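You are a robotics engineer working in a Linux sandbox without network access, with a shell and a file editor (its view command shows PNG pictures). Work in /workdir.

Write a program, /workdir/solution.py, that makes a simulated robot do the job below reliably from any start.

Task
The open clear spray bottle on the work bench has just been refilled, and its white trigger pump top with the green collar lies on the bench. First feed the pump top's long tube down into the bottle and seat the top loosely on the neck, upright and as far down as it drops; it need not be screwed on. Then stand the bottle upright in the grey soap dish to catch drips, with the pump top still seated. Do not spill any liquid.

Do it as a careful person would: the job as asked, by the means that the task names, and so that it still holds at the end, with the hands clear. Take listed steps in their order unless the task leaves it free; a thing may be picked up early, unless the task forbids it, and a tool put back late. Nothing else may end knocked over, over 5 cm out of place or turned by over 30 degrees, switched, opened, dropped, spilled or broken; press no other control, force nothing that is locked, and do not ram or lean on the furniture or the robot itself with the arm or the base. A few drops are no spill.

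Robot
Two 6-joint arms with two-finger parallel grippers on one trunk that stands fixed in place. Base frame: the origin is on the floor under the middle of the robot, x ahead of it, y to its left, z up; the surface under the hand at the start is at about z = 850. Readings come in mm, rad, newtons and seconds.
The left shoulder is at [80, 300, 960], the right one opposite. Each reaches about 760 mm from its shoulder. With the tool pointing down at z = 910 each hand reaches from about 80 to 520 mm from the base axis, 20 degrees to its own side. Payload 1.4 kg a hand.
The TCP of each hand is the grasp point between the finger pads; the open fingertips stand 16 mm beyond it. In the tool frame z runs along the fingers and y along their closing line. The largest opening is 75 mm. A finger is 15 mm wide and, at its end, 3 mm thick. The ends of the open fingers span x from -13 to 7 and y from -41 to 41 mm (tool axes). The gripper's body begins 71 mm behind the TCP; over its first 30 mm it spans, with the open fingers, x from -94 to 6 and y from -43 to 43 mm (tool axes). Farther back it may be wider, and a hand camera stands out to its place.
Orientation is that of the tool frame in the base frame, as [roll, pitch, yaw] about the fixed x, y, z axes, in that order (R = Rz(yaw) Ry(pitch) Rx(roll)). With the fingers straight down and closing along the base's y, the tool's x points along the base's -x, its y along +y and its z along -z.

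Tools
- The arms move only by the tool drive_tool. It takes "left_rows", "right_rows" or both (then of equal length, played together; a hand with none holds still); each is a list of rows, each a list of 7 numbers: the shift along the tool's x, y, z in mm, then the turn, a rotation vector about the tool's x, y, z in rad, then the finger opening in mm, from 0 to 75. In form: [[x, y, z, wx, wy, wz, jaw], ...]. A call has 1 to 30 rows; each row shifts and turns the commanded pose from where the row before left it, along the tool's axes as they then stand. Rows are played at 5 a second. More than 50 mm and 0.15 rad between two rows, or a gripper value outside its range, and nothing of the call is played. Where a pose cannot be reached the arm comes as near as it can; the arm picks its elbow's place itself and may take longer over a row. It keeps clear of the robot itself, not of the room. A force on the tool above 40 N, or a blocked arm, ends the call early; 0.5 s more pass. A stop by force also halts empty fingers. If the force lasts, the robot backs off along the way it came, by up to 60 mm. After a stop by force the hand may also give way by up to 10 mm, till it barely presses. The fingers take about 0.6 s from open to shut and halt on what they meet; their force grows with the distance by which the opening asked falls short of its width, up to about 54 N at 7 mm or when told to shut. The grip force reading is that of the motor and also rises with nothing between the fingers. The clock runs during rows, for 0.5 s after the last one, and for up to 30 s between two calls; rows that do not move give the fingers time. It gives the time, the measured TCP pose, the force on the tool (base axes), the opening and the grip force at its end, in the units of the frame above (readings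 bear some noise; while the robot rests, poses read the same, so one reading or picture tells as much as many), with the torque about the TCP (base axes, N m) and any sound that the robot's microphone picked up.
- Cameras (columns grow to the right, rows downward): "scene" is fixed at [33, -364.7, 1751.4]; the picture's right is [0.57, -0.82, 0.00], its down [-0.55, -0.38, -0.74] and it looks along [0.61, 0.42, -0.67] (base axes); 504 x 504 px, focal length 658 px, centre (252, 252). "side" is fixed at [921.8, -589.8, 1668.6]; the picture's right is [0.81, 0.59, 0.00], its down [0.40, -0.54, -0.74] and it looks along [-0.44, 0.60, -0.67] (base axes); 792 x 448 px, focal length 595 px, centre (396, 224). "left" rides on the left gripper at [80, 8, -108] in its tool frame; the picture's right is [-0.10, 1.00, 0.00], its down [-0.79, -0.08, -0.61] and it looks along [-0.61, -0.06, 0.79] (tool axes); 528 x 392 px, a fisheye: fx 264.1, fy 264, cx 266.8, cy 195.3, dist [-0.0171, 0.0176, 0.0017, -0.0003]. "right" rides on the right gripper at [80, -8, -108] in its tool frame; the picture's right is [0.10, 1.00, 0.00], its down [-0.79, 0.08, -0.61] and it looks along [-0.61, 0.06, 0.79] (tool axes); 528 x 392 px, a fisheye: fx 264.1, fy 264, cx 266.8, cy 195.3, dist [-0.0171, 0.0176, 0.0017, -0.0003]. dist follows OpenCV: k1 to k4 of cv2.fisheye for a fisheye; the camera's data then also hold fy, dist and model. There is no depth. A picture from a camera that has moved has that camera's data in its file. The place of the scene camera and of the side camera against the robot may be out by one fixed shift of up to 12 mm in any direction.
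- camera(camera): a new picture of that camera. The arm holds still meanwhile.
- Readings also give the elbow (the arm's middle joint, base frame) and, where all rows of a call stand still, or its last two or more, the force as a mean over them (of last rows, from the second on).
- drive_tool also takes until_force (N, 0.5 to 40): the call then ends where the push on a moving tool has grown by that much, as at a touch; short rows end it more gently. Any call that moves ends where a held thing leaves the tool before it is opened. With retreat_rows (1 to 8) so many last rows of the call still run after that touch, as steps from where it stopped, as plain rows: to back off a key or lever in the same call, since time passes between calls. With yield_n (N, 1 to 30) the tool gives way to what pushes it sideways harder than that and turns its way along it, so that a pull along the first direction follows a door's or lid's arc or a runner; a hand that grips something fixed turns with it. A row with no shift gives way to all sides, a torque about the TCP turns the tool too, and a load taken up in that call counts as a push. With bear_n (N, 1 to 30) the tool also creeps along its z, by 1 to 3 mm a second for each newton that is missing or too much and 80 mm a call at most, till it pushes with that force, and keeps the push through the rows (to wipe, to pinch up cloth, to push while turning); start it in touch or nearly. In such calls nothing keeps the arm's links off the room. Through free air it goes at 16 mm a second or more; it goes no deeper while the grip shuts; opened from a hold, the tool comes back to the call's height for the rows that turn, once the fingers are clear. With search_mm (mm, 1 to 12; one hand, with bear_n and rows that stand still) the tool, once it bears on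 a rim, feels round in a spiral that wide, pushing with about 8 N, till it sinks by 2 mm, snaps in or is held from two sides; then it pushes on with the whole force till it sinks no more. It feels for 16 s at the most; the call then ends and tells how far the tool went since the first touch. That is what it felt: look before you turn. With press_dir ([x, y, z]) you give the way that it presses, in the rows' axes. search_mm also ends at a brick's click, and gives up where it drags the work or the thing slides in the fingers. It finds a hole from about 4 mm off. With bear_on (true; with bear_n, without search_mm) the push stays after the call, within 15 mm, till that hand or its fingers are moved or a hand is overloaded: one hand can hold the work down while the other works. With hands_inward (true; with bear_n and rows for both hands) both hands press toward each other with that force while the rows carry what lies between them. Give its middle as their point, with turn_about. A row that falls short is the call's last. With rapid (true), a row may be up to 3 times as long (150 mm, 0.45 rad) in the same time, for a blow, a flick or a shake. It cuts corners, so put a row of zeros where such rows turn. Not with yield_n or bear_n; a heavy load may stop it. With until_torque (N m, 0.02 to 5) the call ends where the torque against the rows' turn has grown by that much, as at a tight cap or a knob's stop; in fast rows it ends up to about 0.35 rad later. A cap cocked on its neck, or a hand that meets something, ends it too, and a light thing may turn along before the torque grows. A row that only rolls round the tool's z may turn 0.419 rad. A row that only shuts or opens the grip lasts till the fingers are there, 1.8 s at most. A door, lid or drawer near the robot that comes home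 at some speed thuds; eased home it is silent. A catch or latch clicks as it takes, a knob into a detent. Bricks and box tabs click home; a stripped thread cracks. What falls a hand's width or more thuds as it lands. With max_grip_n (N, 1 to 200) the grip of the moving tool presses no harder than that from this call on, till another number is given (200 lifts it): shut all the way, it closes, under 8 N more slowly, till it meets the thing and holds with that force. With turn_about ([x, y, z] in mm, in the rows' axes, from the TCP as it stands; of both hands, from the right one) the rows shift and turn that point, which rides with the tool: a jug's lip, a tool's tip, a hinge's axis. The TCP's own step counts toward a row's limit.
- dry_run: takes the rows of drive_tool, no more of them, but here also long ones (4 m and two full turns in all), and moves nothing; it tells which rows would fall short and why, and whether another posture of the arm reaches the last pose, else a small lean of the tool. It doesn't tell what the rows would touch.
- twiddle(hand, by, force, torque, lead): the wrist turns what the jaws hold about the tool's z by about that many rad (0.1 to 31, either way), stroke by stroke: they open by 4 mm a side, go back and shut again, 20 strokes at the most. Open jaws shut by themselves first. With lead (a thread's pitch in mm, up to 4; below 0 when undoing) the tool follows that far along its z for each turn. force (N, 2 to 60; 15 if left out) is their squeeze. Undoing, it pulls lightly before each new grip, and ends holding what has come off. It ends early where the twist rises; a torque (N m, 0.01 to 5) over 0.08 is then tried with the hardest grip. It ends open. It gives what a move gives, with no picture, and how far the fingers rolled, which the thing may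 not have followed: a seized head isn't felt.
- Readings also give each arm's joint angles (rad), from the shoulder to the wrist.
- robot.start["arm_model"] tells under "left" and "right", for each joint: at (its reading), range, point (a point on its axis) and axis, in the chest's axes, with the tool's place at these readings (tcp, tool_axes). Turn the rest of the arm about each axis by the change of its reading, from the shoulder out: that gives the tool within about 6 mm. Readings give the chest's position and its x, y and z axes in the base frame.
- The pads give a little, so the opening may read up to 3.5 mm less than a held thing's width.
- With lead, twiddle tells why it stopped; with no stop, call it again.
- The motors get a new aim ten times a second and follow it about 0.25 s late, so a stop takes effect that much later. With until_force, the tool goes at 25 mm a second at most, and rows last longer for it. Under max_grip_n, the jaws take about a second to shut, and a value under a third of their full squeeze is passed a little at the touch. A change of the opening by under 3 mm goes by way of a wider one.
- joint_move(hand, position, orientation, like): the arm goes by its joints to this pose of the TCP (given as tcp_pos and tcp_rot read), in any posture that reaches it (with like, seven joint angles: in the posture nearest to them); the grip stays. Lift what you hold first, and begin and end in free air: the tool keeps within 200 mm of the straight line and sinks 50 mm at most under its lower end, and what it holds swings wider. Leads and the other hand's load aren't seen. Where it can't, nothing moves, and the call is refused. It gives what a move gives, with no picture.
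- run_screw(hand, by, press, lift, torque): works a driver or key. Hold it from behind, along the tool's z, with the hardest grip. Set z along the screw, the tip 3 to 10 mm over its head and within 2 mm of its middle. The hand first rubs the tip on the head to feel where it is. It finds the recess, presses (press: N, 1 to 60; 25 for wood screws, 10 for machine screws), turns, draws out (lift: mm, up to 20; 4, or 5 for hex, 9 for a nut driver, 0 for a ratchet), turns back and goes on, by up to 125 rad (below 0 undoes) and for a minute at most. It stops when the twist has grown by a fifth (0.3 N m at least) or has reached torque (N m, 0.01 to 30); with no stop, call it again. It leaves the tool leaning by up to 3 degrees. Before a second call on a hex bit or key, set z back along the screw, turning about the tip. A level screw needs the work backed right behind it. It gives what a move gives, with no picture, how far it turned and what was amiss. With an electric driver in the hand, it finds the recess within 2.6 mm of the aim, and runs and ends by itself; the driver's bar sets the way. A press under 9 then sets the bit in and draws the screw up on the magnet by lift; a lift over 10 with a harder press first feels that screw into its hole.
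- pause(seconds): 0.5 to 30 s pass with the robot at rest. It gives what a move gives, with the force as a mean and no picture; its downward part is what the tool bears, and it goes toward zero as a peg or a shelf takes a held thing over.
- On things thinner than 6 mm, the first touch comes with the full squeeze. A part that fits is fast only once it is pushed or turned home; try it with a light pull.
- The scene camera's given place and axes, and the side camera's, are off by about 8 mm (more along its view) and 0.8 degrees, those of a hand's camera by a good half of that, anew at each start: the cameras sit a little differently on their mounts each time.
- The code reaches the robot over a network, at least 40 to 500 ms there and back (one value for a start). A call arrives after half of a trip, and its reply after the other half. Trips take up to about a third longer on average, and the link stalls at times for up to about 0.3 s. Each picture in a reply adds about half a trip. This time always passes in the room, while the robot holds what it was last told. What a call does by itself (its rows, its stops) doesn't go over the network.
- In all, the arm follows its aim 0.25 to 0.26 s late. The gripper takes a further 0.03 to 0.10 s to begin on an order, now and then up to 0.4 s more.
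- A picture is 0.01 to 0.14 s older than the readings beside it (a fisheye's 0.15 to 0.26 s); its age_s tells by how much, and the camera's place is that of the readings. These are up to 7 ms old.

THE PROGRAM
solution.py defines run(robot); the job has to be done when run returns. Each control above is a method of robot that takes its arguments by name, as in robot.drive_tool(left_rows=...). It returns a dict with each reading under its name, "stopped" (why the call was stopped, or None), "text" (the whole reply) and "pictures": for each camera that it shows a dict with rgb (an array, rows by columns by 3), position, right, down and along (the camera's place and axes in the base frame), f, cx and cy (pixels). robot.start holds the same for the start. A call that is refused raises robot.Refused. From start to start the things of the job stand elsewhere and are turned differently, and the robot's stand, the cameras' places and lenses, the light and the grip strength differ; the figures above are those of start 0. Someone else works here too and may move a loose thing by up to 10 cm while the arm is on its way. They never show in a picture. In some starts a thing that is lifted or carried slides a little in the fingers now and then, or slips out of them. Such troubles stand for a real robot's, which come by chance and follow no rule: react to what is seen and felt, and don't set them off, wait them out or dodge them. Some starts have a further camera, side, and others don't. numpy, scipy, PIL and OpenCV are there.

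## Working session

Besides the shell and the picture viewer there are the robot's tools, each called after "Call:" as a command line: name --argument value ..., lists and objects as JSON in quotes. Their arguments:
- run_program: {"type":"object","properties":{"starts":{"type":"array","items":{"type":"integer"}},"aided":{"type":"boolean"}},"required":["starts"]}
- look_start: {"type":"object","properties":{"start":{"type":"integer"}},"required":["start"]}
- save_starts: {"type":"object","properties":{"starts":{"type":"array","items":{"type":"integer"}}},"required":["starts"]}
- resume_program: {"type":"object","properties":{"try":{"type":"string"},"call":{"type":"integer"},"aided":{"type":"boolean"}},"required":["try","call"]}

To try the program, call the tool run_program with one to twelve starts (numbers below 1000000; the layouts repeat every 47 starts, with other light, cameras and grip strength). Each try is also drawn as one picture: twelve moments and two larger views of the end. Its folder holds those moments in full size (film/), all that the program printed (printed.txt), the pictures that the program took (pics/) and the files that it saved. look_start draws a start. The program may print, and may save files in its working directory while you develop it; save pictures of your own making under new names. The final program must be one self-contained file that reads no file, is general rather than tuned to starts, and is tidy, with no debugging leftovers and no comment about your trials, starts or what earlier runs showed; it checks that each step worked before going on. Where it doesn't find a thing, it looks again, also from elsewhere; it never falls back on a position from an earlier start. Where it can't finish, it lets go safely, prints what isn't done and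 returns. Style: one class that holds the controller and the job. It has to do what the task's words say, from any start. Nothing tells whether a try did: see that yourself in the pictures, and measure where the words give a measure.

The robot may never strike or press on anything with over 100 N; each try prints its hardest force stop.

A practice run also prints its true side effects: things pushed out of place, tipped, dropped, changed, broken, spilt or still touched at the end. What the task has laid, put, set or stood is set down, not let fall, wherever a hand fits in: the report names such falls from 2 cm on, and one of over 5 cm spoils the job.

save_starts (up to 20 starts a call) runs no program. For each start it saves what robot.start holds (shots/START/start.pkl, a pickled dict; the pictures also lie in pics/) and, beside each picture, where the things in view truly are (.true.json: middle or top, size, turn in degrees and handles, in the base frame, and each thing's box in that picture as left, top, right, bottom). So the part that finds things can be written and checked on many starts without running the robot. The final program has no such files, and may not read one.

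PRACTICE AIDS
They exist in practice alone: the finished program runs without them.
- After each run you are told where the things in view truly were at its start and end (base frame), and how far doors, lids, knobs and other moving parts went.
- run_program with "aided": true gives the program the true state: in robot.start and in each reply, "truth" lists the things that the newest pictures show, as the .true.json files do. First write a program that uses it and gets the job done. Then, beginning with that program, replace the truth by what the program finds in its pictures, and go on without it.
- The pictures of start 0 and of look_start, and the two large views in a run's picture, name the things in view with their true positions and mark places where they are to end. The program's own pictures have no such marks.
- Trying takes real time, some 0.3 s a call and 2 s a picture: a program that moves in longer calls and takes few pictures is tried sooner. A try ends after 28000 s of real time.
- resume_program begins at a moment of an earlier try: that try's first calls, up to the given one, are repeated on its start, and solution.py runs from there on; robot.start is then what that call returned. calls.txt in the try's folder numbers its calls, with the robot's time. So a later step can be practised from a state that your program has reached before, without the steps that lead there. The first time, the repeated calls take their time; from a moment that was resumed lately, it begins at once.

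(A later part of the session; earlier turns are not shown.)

```bash
cd /workdir/dev && wc -l parts/* && cat parts/10_head.py parts/12_shapes.py parts/20_arm.py parts/24_move.py
```

```text
   49 parts/10_head.py
   78 parts/12_shapes.py
  162 parts/20_arm.py
  165 parts/24_move.py
  134 parts/28_cal.py
  308 parts/30_see.py
  142 parts/40_plan.py
  347 parts/45_job.py
    4 parts/49_run.py
 1389 total
"""Seat a trigger pump top on its spray bottle, then stand the bottle in the soap dish.

Poses are 4 x 4 matrices in the base frame, in mm. A "read" pose is what the motors
report; all other poses are true ones, corrected by a calibration from the hand cameras.
A "hold" is the pose of a thing in the tool frame.
"""
from collections import namedtuple
from functools import cache

import cv2
import numpy as np
from numpy.linalg import inv, norm
from scipy import ndimage
from scipy.spatial import KDTree
from scipy.spatial.distance import cdist
from scipy.spatial.transform import Rotation

BENCH = 850.0
UP = np.array([0.0, 0.0, 1.0])
SIDE = {"left": 1.0, "right": -1.0}
OTHER = {"left": "right", "right": "left"}

# The arm: links from the shoulder out, the wrist in the tool frame, and for each joint the
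# range that is used, its stiffness (N m per rad) and how far friction makes it trail (rad).
LINKS = np.array([264.0, 252.3, 74.0])
WRIST = np.array([-44.0, 0.0, -166.4])
JOINT_LOW = np.array([-1.4, -0.65, 0.2, -1.29, -1.53, -2.06])
JOINT_HIGH = np.array([1.4, 2.05, 2.6, 1.77, 1.53, 2.06])
STIFFNESS = np.array([80.0, 80.0, 80.0, 10.0, 10.0, 10.0])
FRICTION = np.radians([0.2, 0.5, 0.4, 0.4, 0.35, 0.3])
FINGERTIPS = np.array([[6.2, -39.2, 16.0], [6.2, 39.2, 16.0]])
OPEN = 75.0
GRIP_FORCE = 18.0
STANDOFF = 70.0
HOVER = 30.0
CARRY_HEIGHTS = np.array([15.0, 42.0, 70.0, 110.0, 160.0])
Plan = namedtuple("Plan", "thing hand grip goal cost")

# Places of the right camera, mirrored for the left: position, heading, pitch and roll.
CALIBRATION_LOOKS = [
    ((220, -440, 1100), 20, 42, 0), ((200, -430, 1250), 5, 40, -40),
    ((170, -300, 1270), 20, 34, 0), ((250, -250, 1300), 15, 25, 50),
    ((260, -170, 1200), 25, 45, 40), ((230, -130, 1080), -15, 35, 0),
    ((220, -220, 1130), 10, 35, -50)]
SURVEY_LOOKS = [
    ((240, -135, 1170), 0, 58, 0), ((210, -260, 1050), 12, 42, 0), ((210, -410, 1160), 22, 54, 0)]
FURTHER_LOOKS = [
    ((230, -320, 1200), -22, 56, 0), ((200, -150, 1120), 0, 76, 0),
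    ((320, -180, 1290), 10, 54, 0), ((200, -400, 1120), 10, 74, 0)]

# Heights on the bottle, in the dish and on the pump top, whose origin is the middle of its
# collar, with the nozzle toward +x. SEATED is that origin's height on the bottle.
WAIST, RIM, SEATED = 171.0, 238.0, 233.0
DISH_FLOOR = 9.0
COLLAR_EDGE, TUBE_TIP = -11.5, -217.0
FULL_DEPTH = RIM - SEATED - TUBE_TIP
# How the top rests on its nozzle and on either side: height, pitch and roll.
TOP_RESTS = [(49, -11, 0), (18, 6, 90), (18, 6, -90)]
WEIGHT = {"bottle": 2.6, "top": 0.3}
WIDTH = {"bottle": 42.5, "top": 32.0}
OPENING = {"bottle": OPEN, "top": 56.0}

# Each part is a stack of rings: height, half length, half width, squareness, shift along x.
# The head and the nozzle are stacked along x and shifted along z instead.
RINGS = {
    "body": [(0, 33.6, 19.6, 3, 0), (5, 36.3, 20.5, 3.2, 0), (40, 42.8, 21.5, 3.4, 0),
             (80, 47.2, 23.5, 3.3, 0), (110, 45.8, 26, 2.8, 0), (130, 42.8, 25.4, 2.7, 0),
             (145, 34.8, 23.6, 2.4, 0), (160, 22.3, 21.3, 2, 0)],
    "waist": [(160, 21.6, 21.6, 2, 0), (182, 22.2, 22.2, 2, 0), (194, 21.6, 21.6, 2, 0),
              (201, 20.2, 20.2, 2, 0), (207, 17.6, 17.6, 2, 0), (211, 14.4, 14.4, 2, 0)],
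    "neck": [(216, 13.7, 13.7, 2, 0), (236, 14.1, 14.1, 2, 0)],
    "dish": [(0.5, 46, 28.5, 4, 0), (8, 53, 35.6, 4.3, 0), (22.3, 61, 44, 4.5, 0)],
    "collar": [(-10.7, 16.9, 16.9, 2, 0), (10, 16.7, 16.7, 2, 0), (12, 15.6, 15.6, 2, 0)],
    "tube": [(-217, 2.4, 2.4, 2, 6), (-170, 2.4, 2.4, 2, 2.4), (-110, 2.2, 2.2, 2, 0),
             (-28, 2, 2, 2, 0)],
    "head": [(-39.5, 5, 6, 2.5, 31), (-32, 13.5, 9.5, 3, 37), (-21, 20, 12, 3, 38),
             (0, 23, 12.3, 3, 34), (15, 19, 12, 3, 35.6), (28, 14, 10.7, 3, 39),
             (44, 9.5, 10, 3, 41)],
    "nozzle": [(45, 8.5, 8.5, 3, 41), (54, 7.7, 7.7, 3, 41), (57, 4.3, 4.3, 2.5, 41)]}
CLOSED_ENDS = {"body": (1, 0), "waist": (0, 0), "neck": (0, 0), "tube": (1, 0)}
# The shapes that are fitted to pictures, and what each part counts toward a match.
SHAPES = {"bottle": {"body": 1, "waist": 0.5, "neck": 0.3}, "dish": {"dish": 1},
          "top": {"collar": 1, "tube": 1, "head": 0.2, "nozzle": 0.2},
          "cap": {"collar": 1, "head": 0.3, "nozzle": 0.3}}
GREEN_PARTS = ["collar", "nozzle"]
# The round stretches of bottle and top: a map, the span of its values, the heights and the rings.
ROUND = {"bottle": ("tint", (-0.03, 0.08), range(185, 236), RINGS["waist"] + RINGS["neck"]),
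         "top": ("green", (0, 0.06), range(-16, -3), RINGS["collar"])}

# For a first search: points of each thing, the map that they are looked up in, and a weight.
CIRCLE = np.array([(np.cos(a), np.sin(a), 0) for a in np.arange(8) * np.pi / 4])
PROBES = {
    "bottle": [(np.outer([135, 160, 180, 200, 215], UP), "bluish", 1),
               (CIRCLE * 22 + 15 * UP, "blue", 1)],
    "dish": [(CIRCLE * 35 + 15 * UP, "bluish", 1.2), (CIRCLE * 35 + 15 * UP, "blue", -0.7),
             (CIRCLE * 90 + 15 * UP, "bluish", -1)],
    "top": [(np.vstack([np.eye(3), -np.eye(3)]) * 10, "greenish", 1)],
    "tube": [(np.outer(np.arange(-205, -30, 15), UP), "thin", 1)],
    "head": [([(52, 0, 41)], "spot", 1), ([(-28, 0, 38), (20, 0, 42), (36, 0, 40)], "pale", 1)]}

# The doubt about a pose that is searched for, refined or held: mm along the base's axes and
# degrees about its own. A held thing may also have pivoted (degrees) or slid down (mm).
SPREAD = {"bottle": (10, 10, 4, 0.5, 0.5, 15), "dish": (10, 10, 1, 0, 0, 15),
          "top": (5, 5, 5, 4, 4, 12)}
FINE_SPREAD = {"bottle": (4, 4, 1, 0.1, 0.1, 2), "dish": (4, 4, 0.4, 0, 0, 5),
               "top": (2, 2, 2, 1, 1, 1.5)}
HOLD_SPREAD = {"bottle": (3, 3, 5, 2, 2, 2), "top": (4, 4, 4, 2, 4, 4), "cap": (3, 3, 3, 0.3, 1, 2)}
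PIVOTS = [0, 12, -12, 25, -25, 40, -40, 55, -55, 70, -70, 85, -85]
SLIDES = [0, 15, 30]
FAIR_MATCH, CLEAR_MATCH = 0.38, 0.62
SHADOW = {"bottle": 70, "dish": 20, "top": 25}

# For keeping clear: balls (x, y, z, radius) that cover the hand, one finger and the things.
BALLS = {
    "hand": [(x, y, -88, 26) for x in (-18, -70) for y in (-20, 20)]
    + [(-44, 0, -128, 33), (10, 0, -113, 12), (40, 0, -113, 12), (77, 0, -111, 20)],
    "finger": [(-1, 2, 8, 8), (-8, 4, -10, 13), (-10, 7, -34, 16), (-34, 6, -34, 13),
               (-12, 11, -58, 18), (-45, 10, -56, 18), (-80, 6, -66, 15)],
    "bottle": [(x, 0, z, 28) for x in (-22, 22) for z in (28, 60, 92, 124)]
    + [(0, 0, 160, 25), (0, 0, 190, 24), (0, 0, 223, 17)],
    "dish": [(x, y, 0, 26) for x in (-40, 0, 40) for y in (-22, 22)],
    "top": [(0, 0, 0, 19), (-19, 0, 38, 21), (14, 0, 38, 19), (45, 0, 41, 13), (34, 0, 10, 8),
            (41, 0, -14, 8)] + [(0, 0, z, 5) for z in range(-214, -20, 20)]}

FOREARM = np.vstack([np.linspace((1, 0, 0), (0, 1, 0), 6), (0, 0, 1)])


class SprayBottleJob:
    """The controller and the job. A step that fails raises RuntimeError."""

    def __init__(self, robot):
        self.robot = robot
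        self.reading = robot.start
        self.command = {hand: self.read_pose(hand) for hand in SIDE}
        self.jaw = {hand: OPEN for hand in SIDE}
        self.load = {hand: 0.0 for hand in SIDE}
        self.start_joints = {hand: self.read_joints(hand) for hand in SIDE}
        self.joint_error = {hand: np.zeros(6) for hand in SIDE}
        self.base_error = {hand: np.zeros(3) for hand in SIDE}
        self.mount_error = {hand: np.eye(4) for hand in SIDE}
        self.unblocked = {}
        self.random = np.random.default_rng(0)
        self.surfaces = {part: self.surface(part) for part in RINGS}
        self.where = {}
        self.bench_edge = 0.0
        self.clutter = np.zeros((0, 4))
        self.holder = self.held = self.taken_from = None
        self.holds = {}
        self.way_out = {}
        self.setbacks = 0

    # ---------------------------------------------------------------- geometry

    @staticmethod
    def frame(position=(0, 0, 0), turn=(0, 0, 0)):
        """The pose with this position and rotation vector."""
        pose = np.eye(4)
        pose[:3, :3] = cv2.Rodrigues(np.array(turn, float))[0]
        pose[:3, 3] = position
        return pose

    @staticmethod
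    def turned(axis, degrees):
        """Turns about the axis "x", "y" or "z", as poses."""
        a, b = {"x": (1, 2), "y": (2, 0), "z": (0, 1)}[axis]
        angle = np.radians(degrees)
        pose = np.zeros(np.shape(angle) + (4, 4)) + np.eye(4)
        pose[..., a, a] = pose[..., b, b] = np.cos(angle)
        pose[..., b, a], pose[..., a, b] = np.sin(angle), -np.sin(angle)
        return pose

    @staticmethod
    def shifted(pose, shift):
        change = np.zeros(np.shape(shift)[:-1] + (4, 4))
        change[..., :3, 3] = shift
        return pose + change

    def raised(self, pose, height):
        return self.shifted(pose, np.multiply.outer(height, UP))

    def backed(self, pose, distance):
        return self.shifted(pose, -np.asarray(distance)[..., None] * pose[..., :3, 2])

    def aimed(self, position, heading, pitch, roll=0.0):
        """Tool poses whose fingers point along a heading, pitched down and rolled (degrees)."""
        axes = self.turned("z", heading) @ self.turned("y", 90 + pitch) @ self.turned("z", roll)
        return self.shifted(axes, position)

    @staticmethod
    def placed(pose, points):
        return np.asarray(points, float) @ pose[:3, :3].T + pose[:3, 3]

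    @staticmethod
    def turn_of(pose):
        return Rotation.from_matrix(pose[:3, :3]).as_rotvec()

    @staticmethod
    def heading_of(vector):
        return np.degrees(np.arctan2(vector[1], vector[0]))

    @staticmethod
    def tilt_of(pose):
        return np.degrees(np.arccos(np.clip(pose[2, 2], -1, 1)))

    @staticmethod
    def combinations(*choices):
        """One array for each list of choices; together they run through all combinations."""
        return np.reshape(np.meshgrid(*choices), (len(choices), -1))

    def apart(self, a, b):
        """The distance and the angle between two poses."""
        step = inv(a) @ b
        return norm(step[:3, 3]), norm(self.turn_of(step))

    # -------------------------------------------------------------- kinematics

    @staticmethod
    def arm_root(hand):
        return np.array([60.0, 300.0 * SIDE[hand], 960.0])

    def joints(self, hand, read):
        """Joint angles of read poses; out of reach, the elbow comes out straight."""
        x, y, z = np.moveaxis(read[..., :3, :] @ np.r_[WRIST, 1] - self.arm_root(hand), -1, 0)
        swing = np.arctan2(y, x)
        axes = self.turned("z", -np.degrees(swing)) @ read
        lean = (np.arctan2(axes[..., 0, 2], axes[..., 2, 2]) + 1) % (2 * np.pi) - 1
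        upper, fore, last = LINKS
        out, rise = np.hypot(x, y) - 20 - last * np.sin(lean), z - last * np.cos(lean)
        cosine = np.clip((out**2 + rise**2 - upper**2 - fore**2) / (2 * upper * fore), -1, 1)
        elbow = np.arccos(cosine)
        shoulder = np.arctan2(out, rise) - np.arctan2(fore * np.sin(elbow), upper + fore * cosine)
        return np.stack([swing, shoulder, elbow, lean - shoulder - elbow,
                         np.arcsin(np.clip(axes[..., 1, 2], -1, 1)),
                         np.arctan2(axes[..., 1, 0], axes[..., 1, 1])], axis=-1)

    def arm_points(self, hand, joints):
        """The elbow, the joint after it and the wrist."""
        swing, leans = joints[..., :1], np.cumsum(joints[..., 1:4], -1)
        out, rise = 20 + np.cumsum(LINKS * np.sin(leans), -1), np.cumsum(LINKS * np.cos(leans), -1)
        return self.arm_root(hand) + np.stack([out * np.cos(swing), out * np.sin(swing), rise], -1)

    def forward(self, hand, joints):
        """The read pose of these joint angles."""
        swing, shoulder, elbow, bend, sway, roll = np.moveaxis(np.degrees(joints), -1, 0)
        axes = (self.turned("z", swing) @ self.turned("y", shoulder + elbow + bend)
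                @ self.turned("x", -sway) @ self.turned("z", roll))
        wrist = self.arm_points(hand, joints)[..., 2, :]
        return self.shifted(axes, wrist - axes[..., :3, :3] @ WRIST)

    def pose_at(self, hand, joints):
        """The true pose at these read joint angles."""
        return self.shifted(self.forward(hand, joints + self.joint_error[hand]),
                            self.base_error[hand])

    def joints_for(self, hand, pose):
        """The read joint angles at which the tool truly has this pose."""
        return (self.joints(hand, self.shifted(pose, -self.base_error[hand]))
                - self.joint_error[hand])

    def slack(self, hand, poses):
        """How far the tightest joint stays from its end; negative if a pose is out of reach."""
        joints = self.joints_for(hand, poses)
        reach_left = 0.37 * (joints[..., 2] ** 2 - JOINT_LOW[2] ** 2)
        return np.minimum(np.minimum(joints - JOINT_LOW, JOINT_HIGH - joints).min(-1), reach_left)

    def read_pose(self, hand):
        turn = Rotation.from_euler("xyz", self.reading[hand + "_tcp_rot"]).as_rotvec()
        return self.frame(self.reading[hand + "_tcp_pos"], turn)

    def read_joints(self, hand):
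        return self.joints(hand, self.read_pose(hand))

    def pose(self, hand):
        return self.pose_at(hand, self.read_joints(hand))

    def gap(self, hand):
        return self.reading[hand + "_finger_gap"]

    def bearing(self, hand, pose):
        return self.heading_of(pose[:3, 3] - self.arm_root(hand))

    def eye_pose(self, hand, eye, heading, pitch, roll=0.0):
        """The tool pose that puts the hand's camera at this place."""
        return self.aimed(eye, heading, pitch, roll) @ self.frame((-80, -8 * SIDE[hand], 108))

    def mirrored_look(self, hand, look):
        (x, y, z), heading, pitch, roll = look
        sign = -SIDE[hand]
        return self.eye_pose(hand, (x, sign * y, z), sign * heading, pitch, sign * roll)

    # ------------------------------------------------------------------ motion

    @staticmethod
    def eased(steps):
        """Shares of a way that begin and end gently, none longer than one of so many steps."""
        even = np.linspace(0, 1, int(1.4 * steps) + 2)[1:]
        return 0.2 * even + 0.8 * even**2 * (3 - 2 * even)

    def line(self, start, end, step, turn):
        """Poses along a straight line, at most so many mm and rad apart."""
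        steps = max(np.divide(self.apart(start, end), (step, turn)))
        whole_turn, whole_shift = self.turn_of(inv(start) @ end), (end - start)[:3, 3]
        return [self.shifted(start @ self.frame(turn=whole_turn * share), whole_shift * share)
                for share in (self.eased(steps) if steps > 1 else [1])]

    def arc(self, hand, start, end, step):
        """Joint angles along a straight line between two postures, about so many mm apart."""
        poses = self.forward(hand, np.linspace(start, end, 5))
        distance, angle = np.sum([self.apart(a, b) for a, b in zip(poses, poses[1:])], axis=0)
        return start + np.outer(self.eased(max(distance, 330 * angle) / step), end - start)

    def sag(self, hand, joints):
        """How far the soft joints give under the hand's load."""
        heights = self.forward(hand, joints + np.eye(7, 6) / 1000)[:, 2, 3]
        return (heights[:6] - heights[6]) * self.load[hand] / STIFFNESS

    def commands(self, hand, postures, lag=0.0):
        """Read poses that lead the arm through postures, ahead by its friction and its sag."""
        path, before = [self.command[hand]], self.read_joints(hand)
        for joints in postures:
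            way = np.clip((joints - before) / 0.015, -1, 1)
            lag, before = lag + np.maximum(FRICTION - lag * np.sign(way), 0) * way, joints
            aim = np.clip(joints + lag + self.sag(hand, joints), JOINT_LOW, JOINT_HIGH)
            path += self.line(path[-1], self.forward(hand, aim), 49, 0.148)
        return path[1:]

    def drive(self, paths, rest=1):
        """Play read poses for one or both hands."""
        count = max(len(path) for path in paths.values()) + rest
        for first in range(0, count, 30):
            rows, command = {hand + "_rows": [] for hand in paths}, dict(self.command)
            for hand, path in paths.items():
                for index in range(first, min(first + 30, count)):
                    pose = path[index] if index < len(path) else command[hand]
                    step, command[hand] = inv(command[hand]) @ pose, pose
                    row = np.r_[step[:3, 3], self.turn_of(step), self.jaw[hand]]
                    rows[hand + "_rows"].append(row.tolist())
            self.reading = self.robot.drive_tool(**rows, max_grip_n=GRIP_FORCE)
            stopped = self.reading["stopped"]
            cut_short = stopped or "out of reach" in self.reading["text"]
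            for hand in paths:
                self.command[hand] = self.read_pose(hand) if cut_short else command[hand]
            self.follow_hand()
            if stopped:
                raise RuntimeError(f"a move was stopped: {stopped}")
            if cut_short:
                return

    def follow_hand(self):
        for thing, hold in self.holds.items():
            self.where[thing] = self.pose(self.holder) @ hold

    def slide(self, hand, *goals, step=18.0):
        """Go straight through poses, allowing for how far the joints now trail their command."""
        now, poses = self.read_joints(hand), [self.pose(hand)]
        for goal in goals:
            poses += self.line(poses[-1], goal, step, step / 250)
        lag = self.joints(hand, self.command[hand]) - now - self.sag(hand, now)
        self.drive({hand: self.commands(hand, self.joints_for(hand, np.array(poses[1:])), lag)})

    def settle(self, hand, goal, within=2.0, step=18.0, tries=4):
        """Go straight to a pose and correct until the tool is there."""
        for _ in range(tries):
            distance, angle = self.apart(self.pose(hand), goal)
            if distance < within and angle < 0.008 + 0.004 * within:
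                return
            self.slide(hand, goal, step=step)

    def bear(self, hand, load):
        """Aim at where the hand now is, so that it bears this load (N) and presses on nothing."""
        self.load[hand] = load
        goal = self.commands(hand, [self.read_joints(hand)])[-1]
        self.drive({hand: self.line(self.command[hand], goal, 10, 0.04)})

    def set_jaw(self, hand, opening):
        self.jaw[hand] = opening
        self.drive({hand: []}, rest=2)

    # ----------------------------------------------------------- keeping clear

    @staticmethod
    def balls(name, poses):
        balls = np.array(BALLS[name], float)
        moved = np.column_stack([balls[:, :3], np.ones(len(balls))]) @ np.swapaxes(poses, -1, -2)
        moved[..., 3] = balls[:, 3]
        return moved

    def arm_balls(self, hand, poses, opening=None):
        """Balls that cover the forearm and the hand; with no opening given, also what it holds."""
        forearm = FOREARM @ self.arm_points(hand, self.joints_for(hand, poses))
        balls = [np.insert(forearm, 3, 42, axis=-1), self.balls("hand", poses)]
        if opening is None and hand == self.holder:
            balls += [self.balls(thing, poses @ hold) for thing, hold in self.holds.items()]
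        for side in (1, -1):
            shift = side * (opening or self.gap(hand)) / 2
            finger = self.shifted(np.diag([1, side, 1, 1]), (0, shift, 0))
            balls.append(self.balls("finger", poses @ finger))
        return np.concatenate(balls, -2)

    def obstacles(self, without=()):
        """Balls for the clutter and for the loose things that are not held."""
        return np.vstack([self.clutter] + [self.balls(thing, pose) for thing, pose in self.where.items()
                                           if thing not in without and thing not in self.holds])

    def all_obstacles(self, hand):
        """The obstacles together with the other arm."""
        return np.vstack([self.obstacles(), self.arm_balls(OTHER[hand], self.pose(OTHER[hand]))])

    @staticmethod
    def gaps(balls, others):
        """For each ball, the space between it and the nearest of the others."""
        distances, nearest = KDTree(others[:, :3]).query(balls[..., :3], k=4)
        return (distances - others[nearest, 3]).min(-1) - balls[..., 3]

    def clearance(self, hand, poses, obstacles, opening=None):
        """The arm's distance from the obstacles, and its height over the bench."""
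        balls = self.arm_balls(hand, poses, opening)
        return self.gaps(balls, obstacles).min(-1), (balls[..., 2] - balls[..., 3]).min(-1) - BENCH

    def travel(self, hand, goal):
        """Go to a pose by the shortest way that keeps clear, over at most two stopovers."""
        start, obstacles = self.pose(hand), self.all_obstacles(hand)
        stops = [self.mirrored_look(hand, look) for look in SURVEY_LOOKS + CALIBRATION_LOOKS[:4]]
        for pose in (start, goal):
            inward = -self.turned("z", self.bearing(hand, pose))[:3, 0]
            stops += [self.backed(pose, 60)] + [
                self.shifted(pose, back * inward + rise * UP) for back, rise
                in ((0, 80), (0, 170), (40, 280), (70, 0), (70, 110), (150, 40), (150, 200))]
        joints = self.joints_for(hand, np.array([start, goal] + stops)).clip(JOINT_LOW, JOINT_HIGH)
        poses = self.pose_at(hand, joints)
        costs = cdist(joints, joints) * 100 + cdist(poses[:, :3, 3], poses[:, :3, 3]) + 30
        if hand == self.holder:
            costs += 3 * np.maximum(self.bench_edge + 90 - poses[:, 0, 3], 0)
        between = range(2, len(joints))
        routes = sorted([(0, 1)] + [(0, a, 1) for a in between]
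                        + [(0, a, b, 1) for a in between for b in between if a != b],
                        key=lambda route: costs[route[:-1], route[1:]].sum())
        room_at_ends = np.minimum(*self.clearance(hand, poses[:2], obstacles))

        @cache
        def leeway(a, b):
            postures = np.linspace(joints[a], joints[b], int(costs[a, b] / 20) + 3)
            room = np.minimum(*self.clearance(hand, self.pose_at(hand, postures), obstacles))
            wanted = (room_at_ends + 120 * cdist(postures, joints[:2]) - 5).min(1, initial=30)
            return (room - wanted).min()

        for shortfall in (0, 15):
            for route in routes:
                legs = list(zip(route, route[1:]))
                if all(leeway(a, b) > -shortfall for a, b in legs):
                    step = 36 if hand == self.holder else 47
                    postures = [self.arc(hand, joints[a], joints[b], step) for a, b in legs]
                    return self.drive({hand: self.commands(hand, np.vstack(postures))})
        raise RuntimeError(f"the {hand} arm has no clear way")
```

```bash
cd /workdir/dev && cat parts/45_job.py parts/49_run.py
```

```text
    # ----------------------------------------------------------- looking round

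    def tour(self, looks):
        """Both hands go through these looks and take a picture at each."""
        views = []
        for look in looks:
            goals = {hand: self.joints_for(hand, self.mirrored_look(hand, look)) for hand in SIDE}
            self.drive({hand: self.commands(hand, self.arc(hand, self.read_joints(hand), goal, 47))
                        for hand, goal in goals.items()})
            views += self.look_with_both()
        return views

    def look_with_both(self):
        return [self.look(hand) for hand in SIDE]

    def park(self, hand):
        if hand != self.holder:
            self.jaw[hand] = OPEN
            self.travel(hand, self.mirrored_look(hand, SURVEY_LOOKS[-1]))

    def watch(self, hand, target, elevation, distance, heading=None, coming=()):
        """Aim a camera at a pose from about there, clear of the other hand's coming poses.

        After each setback it looks from another side.
        """
        if heading is None:
            heading = self.bearing(hand, target) - 15 * SIDE[hand]
        heading += (0, 30, -25)[self.setbacks % 3] * SIDE[hand]
        turn, rise, farther, nod = self.combinations(
            range(-80, 81, 10), range(-24, 17, 8), (1, 1.15, 1.35, 1.6, 2), (0, 8, -8))
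        sight = self.aimed(target[:3, 3], heading + turn, elevation + rise)
        eyes = self.backed(sight, distance * farther)[:, :3, 3]
        poses = self.eye_pose(hand, eyes, heading + turn, elevation + rise + nod + 20)
        other_arm = self.arm_balls(OTHER[hand], np.array([self.pose(OTHER[hand]), *coming]))
        costs = self.effort(hand, poses, np.vstack([self.obstacles(), *other_arm]) + [0, 0, 0, 20])
        costs += abs(turn) / 3 + abs(rise) + 50 * farther + abs(nod)
        beam = np.insert(np.linspace(self.backed(sight, 90)[:, :3, 3], eyes, 10), 3, 20, axis=-1)
        costs += 40 * (self.gaps(beam, np.vstack([self.obstacles(), other_arm[-1]])).min(0) < 0)
        if costs.min() < np.inf:
            self.travel(hand, poses[costs.argmin()])
        else:
            self.park(hand)

    def prepare(self):
        """Raise the hands, calibrate them and find the bench's edge."""
        self.drive({hand: self.line(pose, self.shifted(pose, (-40, 0, 100)), 40, 0.1)
                    for hand, pose in self.command.items()}, rest=0)
        views = self.tour(CALIBRATION_LOOKS + SURVEY_LOOKS)
        if self.calibrate(views) < 100:
            views = self.tour(FURTHER_LOOKS) + views
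            self.calibrate(views)
        self.find_bench_edge(views)

    def locate_top(self, views):
        """Find the top on the bench, or else on the bottle."""
        found = self.search("top", views, (self.bench_edge, -650, BENCH + 15), (900, 550, BENCH + 80))
        if not any(match > CLEAR_MATCH for _, match in found):
            seat = self.where["bottle"] @ self.frame(SEATED * UP)
            for hand in SIDE:
                self.watch(hand, seat, 8, 290)
            close = self.look_with_both()
            heading, height = self.combinations(range(0, 360, 45), (0, 16))
            for guess in self.raised(seat @ self.turned("z", heading), height):
                pose, match = self.fit("cap", close, guess, (4, 4, 6, 4, 4, 20))
                found.append((pose, match + 0.1))
        return self.note("top", found)

    def survey(self):
        """Find the bottle, the dish, the top and the clutter, if need be from further places."""
        views = []
        for looks in (SURVEY_LOOKS, FURTHER_LOOKS):
            for hand in SIDE:
                self.park(hand)
            views += self.tour(looks)
            if self.locate("bottle", views) and self.locate("dish", views) and self.locate_top(views):
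                return self.map_clutter(views)
        raise RuntimeError("the bottle, the dish and the top are not all to be seen")

    def relocate_bottle(self):
        """Find the bottle anew while the top is held: roughly with the free hand, then with both."""
        views, watcher = [], OTHER[self.holder]
        for hand, turn in ((watcher, -30), (watcher, 20), (self.holder, 10)):
            middle = self.raised(self.where["bottle"], 100)
            self.watch(hand, middle, 36, 380, self.bearing(hand, middle) + turn * SIDE[hand])
            views.append(self.look(hand))
            if len(views) > 1 and not self.locate("bottle", views):
                raise RuntimeError("the bottle is not to be seen")

    # ----------------------------------------------------------------- the job

    def opening_for(self, thing, hold):
        """Held from its side, the top leaves room for a finger only close to the collar."""
        return 43.0 if thing == "top" and abs(hold[1, 0]) > 0.7 else OPENING[thing]

    def pick(self, plan):
        """Close in on a thing, checking that it stays where it is, and grip it."""
        thing, hand, grip = plan[:3]
        standoff = self.backed(self.where[thing] @ grip, STANDOFF)
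        middle = self.raised(self.where[thing], 110 * (thing == "bottle"))
        self.watch(OTHER[hand], middle, 30, 380, coming=[standoff, self.where[thing] @ grip])
        self.jaw[hand] = self.opening_for(thing, inv(grip))
        self.travel(hand, standoff)
        self.way_out = {hand: [standoff]}
        for distance in (35, 0, 0):
            self.confirm(thing, self.look_with_both())
            self.settle(hand, self.backed(self.where[thing] @ grip, distance), 1.5, step=12)
        if self.apart(self.pose(hand), self.where[thing] @ grip)[0] > 6:
            raise RuntimeError(f"the fingers do not get round the {thing}")
        self.set_jaw(hand, 0)
        self.way_out, self.holder, self.held = {}, hand, thing
        self.holds = {part: inv(self.pose(hand)) @ self.where[part] for part in self.cargo(thing)}
        self.taken_from = self.where[thing]
        if self.grip_has_changed():
            self.release()
            raise RuntimeError(f"the fingers did not close on the {thing}")

    def release(self):
        """Open the holding hand and draw it back."""
        hand, opening = self.holder, self.opening_for(self.held, self.holds[self.held])
        self.bear(hand, 0)
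        self.way_out, self.holder, self.held, self.holds = {}, None, None, {}
        self.set_jaw(hand, opening)
        self.slide(hand, self.backed(self.pose(hand), STANDOFF), step=14)

    def lift(self, height):
        """Take the held thing's weight and raise it until its origin is so high over the bench."""
        hand, missing = self.holder, BENCH + height - self.where[self.held][2, 3]
        self.bear(hand, sum(WEIGHT[thing] for thing in self.holds))
        if missing > 0:
            self.settle(hand, self.raised(self.pose(hand), missing), 4, step=12)

    def holding(self, pose):
        """The tool pose that gives the held thing this pose."""
        return pose @ inv(self.holds[self.held])

    def lower(self, goal):
        """Set the held thing down; returns whether it came down all the way."""
        hand = self.holder
        self.settle(hand, self.holding(self.raised(goal, 16)), step=10)
        self.way_out = {hand: [self.raised(self.pose(hand), 10)]}
        self.slide(hand, self.holding(self.raised(goal, -5)), step=5)
        return self.where[self.held][2, 3] < goal[2, 3] + 8

    def seat_collar(self, heading, low_side):
        """Hook the tilted collar over the rim on one side, slide it on and right it."""
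        hand = self.holder

        def tool_at(aside, height, tilt):
            edge = (self.turned("z", low_side) @ self.frame((aside, 0, height))
                    @ self.turned("y", tilt) @ self.turned("z", heading - low_side))
            rim = self.placed(self.where["bottle"], RIM * UP)
            return self.holding(self.shifted(edge, rim) @ self.frame(-COLLAR_EDGE * UP))

        for _ in range(3):
            self.settle(hand, tool_at(4, 9, 6), 1.5, step=6)
            if norm(self.sight_neck()) < 1.2:
                break
        self.slide(hand, tool_at(4, -3, 6), step=3)
        self.slide(hand, tool_at(-4, -6, 6), step=1.5)
        self.slide(hand, tool_at(-1, -12, 2), tool_at(0, -22, 0), step=3)

    def seat_top(self, heading):
        """Try to seat the collar from either end of the bottle's long axis, along which it tips least."""
        hand, watcher = self.holder, OTHER[self.holder]
        along = heading + (self.heading_of(self.where["bottle"][:3, 0]) - heading + 90) % 180 - 90
        for _ in range(3):
            self.watch(watcher, self.raised(self.where["bottle"], RIM), -12, 220,
                       self.heading_of(self.pose(hand)[:3, 2]) - 80 * SIDE[watcher],
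                       [self.raised(self.pose(hand), self.tube_depth() - FULL_DEPTH)])
            self.check_hold(self.look_with_both())
            for low_side in (along, along + 180):
                self.seat_collar(heading, low_side)
                if self.top_is_seated():
                    return
                self.lift(RIM - COLLAR_EDGE + 10)
            self.setbacks += 1

    def feed_tube(self, plan):
        """Lead the tube down through the neck while the other hand watches."""
        hand, watcher = self.holder, OTHER[self.holder]

        def tool_at(depth):
            return self.holding(self.feeding(*plan.goal, depth))

        def advance_to(depth):
            depths = np.append(np.arange(max(self.tube_depth(), -HOVER) + 12, depth - 3, 12), depth)
            self.way_out = {hand: tool_at(np.linspace(depths[0] - 12, -HOVER, 15))}
            self.slide(hand, *tool_at(depths))
            if self.apart(self.pose(hand), tool_at(depth))[0] > 12:
                raise RuntimeError("the tube does not go down")
            self.settle(hand, tool_at(depth))

        self.park(watcher)
        self.travel(hand, tool_at(-HOVER))
        self.watch(watcher, self.raised(self.where["bottle"], RIM), 14, 340,
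                   coming=tool_at([80, FULL_DEPTH, -HOVER]))
        for depth in (-15, -8, 25, 90, 180):
            views = self.look_with_both()
            self.confirm("bottle", [view for view in views if view["hand"] == watcher], depth == -15)
            self.check_hold(views)
            if self.tilt_of(inv(self.holds["top"]) @ inv(plan.grip)) > 9:
                raise RuntimeError("the top has turned in the fingers")
            if depth < 0:
                self.settle(hand, tool_at(depth), 1.2)
            else:
                advance_to(depth)

    def place_top(self):
        """Put the held top on the bottle, or lay it down handier if this grip does not allow that."""
        self.lift(110)
        self.check_hold(self.look_with_both())
        plan = self.plan_feeding()
        if not plan:
            return self.put_aside()
        if self.tube_depth() < 150:
            self.feed_tube(plan)
        self.seat_top(plan.goal[0])
        return self.release()

    def low_way(self, goal):
        """Poses that bring the held bottle over a goal, just high enough to pass what is there."""
        start = self.where["bottle"]
        way = np.array([start] + self.line(start, goal, 16, 0.06))
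        way = self.raised(way[:, None], BENCH + CARRY_HEIGHTS - way[:, None, 2, 3])
        room, _ = self.clearance(self.holder, self.holding(self.raised(way, -15)), self.obstacles())
        if not (room > 0).any(1).all():
            raise RuntimeError("the bottle has no clear way")
        return way[np.arange(len(way)), ndimage.maximum_filter1d((room > 0).argmax(1), 5)]

    def carry_bottle(self, goal, to_dish=False):
        """Bring the held bottle over a goal, with checks at each stage; returns the last pictures."""
        hand, way = self.holder, self.low_way(goal)
        self.watch(OTHER[hand], self.raised(goal, 60), 32, 360, coming=self.holding(way))
        for stage in np.split(way, 1 + np.flatnonzero(abs(np.diff(way[:, 2, 3])) > 1)) + [way[-1:]]:
            self.lift(stage[0, 2, 3] - BENCH)
            views = self.look_with_both()
            self.check_hold(views)
            if to_dish and any(map(self.shows_dish, views)):
                self.confirm("dish", views)
            self.slide(hand, *self.holding(stage))
        return views

    def place_bottle(self):
        """Stand the held bottle in the dish, or on a handier spot if it is not ready for that."""
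        plan = self.top_is_seated() and self.plan_into_dish()
        if not plan:
            return self.put_aside()
        in_dish = inv(self.where["dish"]) @ plan.goal
        self.confirm("dish", self.carry_bottle(plan.goal, to_dish=True))
        goal = self.where["dish"] @ in_dish
        self.settle(self.holder, self.holding(self.raised(goal, 28)), 3)
        if not self.lower(goal):
            raise RuntimeError("the bottle does not come down in the dish")
        return self.release()

    def put_aside(self):
        """Set the held thing down on a handier spot of the bench, or else where it came from."""
        plan = self.plan_shifting(self.held)
        self.put_down(plan.goal if plan else self.taken_from)

    def put_down(self, goal):
        """Set the held thing down; a top with its tube deep in the bottle stays there."""
        if self.held == "bottle":
            self.carry_bottle(goal)
            self.lower(goal)
        elif self.tube_depth() < 150:
            self.park(OTHER[self.holder])
            self.lift(RIM - TUBE_TIP + HOVER if self.tube_depth() > 0 else 110)
            self.travel(self.holder, self.holding(self.raised(goal, 50)))
            self.lower(goal)
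        self.release()

    def bottle_is_in_dish(self):
        bottle = inv(self.where["dish"]) @ self.where["bottle"]
        return (norm(bottle[:2, 3]) < 18 and bottle[2, 3] < DISH_FLOOR + 8
                and self.tilt_of(bottle) < 4)

    def advance(self):
        """Move one thing. Returns True if a survey shows that nothing is left to do."""
        if self.held == "top" and self.tube_depth() < 0:
            self.relocate_bottle()
        elif not self.held:
            self.survey()
            if self.top_is_seated() and self.bottle_is_in_dish():
                return True
            plan = self.plan_next()
            if not plan:
                raise RuntimeError("neither hand can take what is needed next")
            self.pick(plan)
        if self.held == "top":
            self.place_top()
        else:
            self.place_bottle()
        return False

    def recover(self, give_up_hold):
        """After a failed step, back out. Only a top that is still held well may stay in the hand."""
        if self.held == "bottle" and self.grip_has_changed():
            self.release()
        if self.held == "top" and (self.gap(self.holder) < 15 or self.tube_depth() > 195):
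            self.release()
        way_out, self.way_out = self.way_out, {}
        for hand, poses in way_out.items():
            self.slide(hand, *poses)
        if self.held == "bottle":
            self.put_down(self.taken_from)
        elif self.held and give_up_hold:
            self.put_aside()

    def let_go(self):
        """As a last resort, lower what is still held straight down and release it."""
        lowest = self.balls(self.held, self.where[self.held]) @ [0, 0, 1, -1]
        self.attempt(self.lower, self.raised(self.where[self.held], BENCH - lowest.min()))
        self.release()

    def attempt(self, step, *arguments):
        """A step's result, or None after telling why it failed."""
        try:
            return step(*arguments)
        except (RuntimeError, self.robot.Refused) as trouble:
            print(f"{step.__name__}: {trouble}")
            return None

    def work(self):
        """Go on until the job is seen to be done, or until it keeps failing."""
        self.prepare()
        failures = 0
        for _ in range(16):
            done = self.attempt(self.advance)
            if done:
                return True
            failures = failures + 1 if done is None else 0
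            if failures:
                self.setbacks += 1
                self.attempt(self.recover, failures >= 2)
            if failures >= 5:
                break
        return False

    def run(self):
        if not self.attempt(self.work):
            print("Not done: the bottle is not seen standing in the dish with its top seated.")
        if self.held:
            self.attempt(self.let_go)
        for hand in SIDE:
            self.attempt(self.park, hand)


def run(robot):
    SprayBottleJob(robot).run()
```

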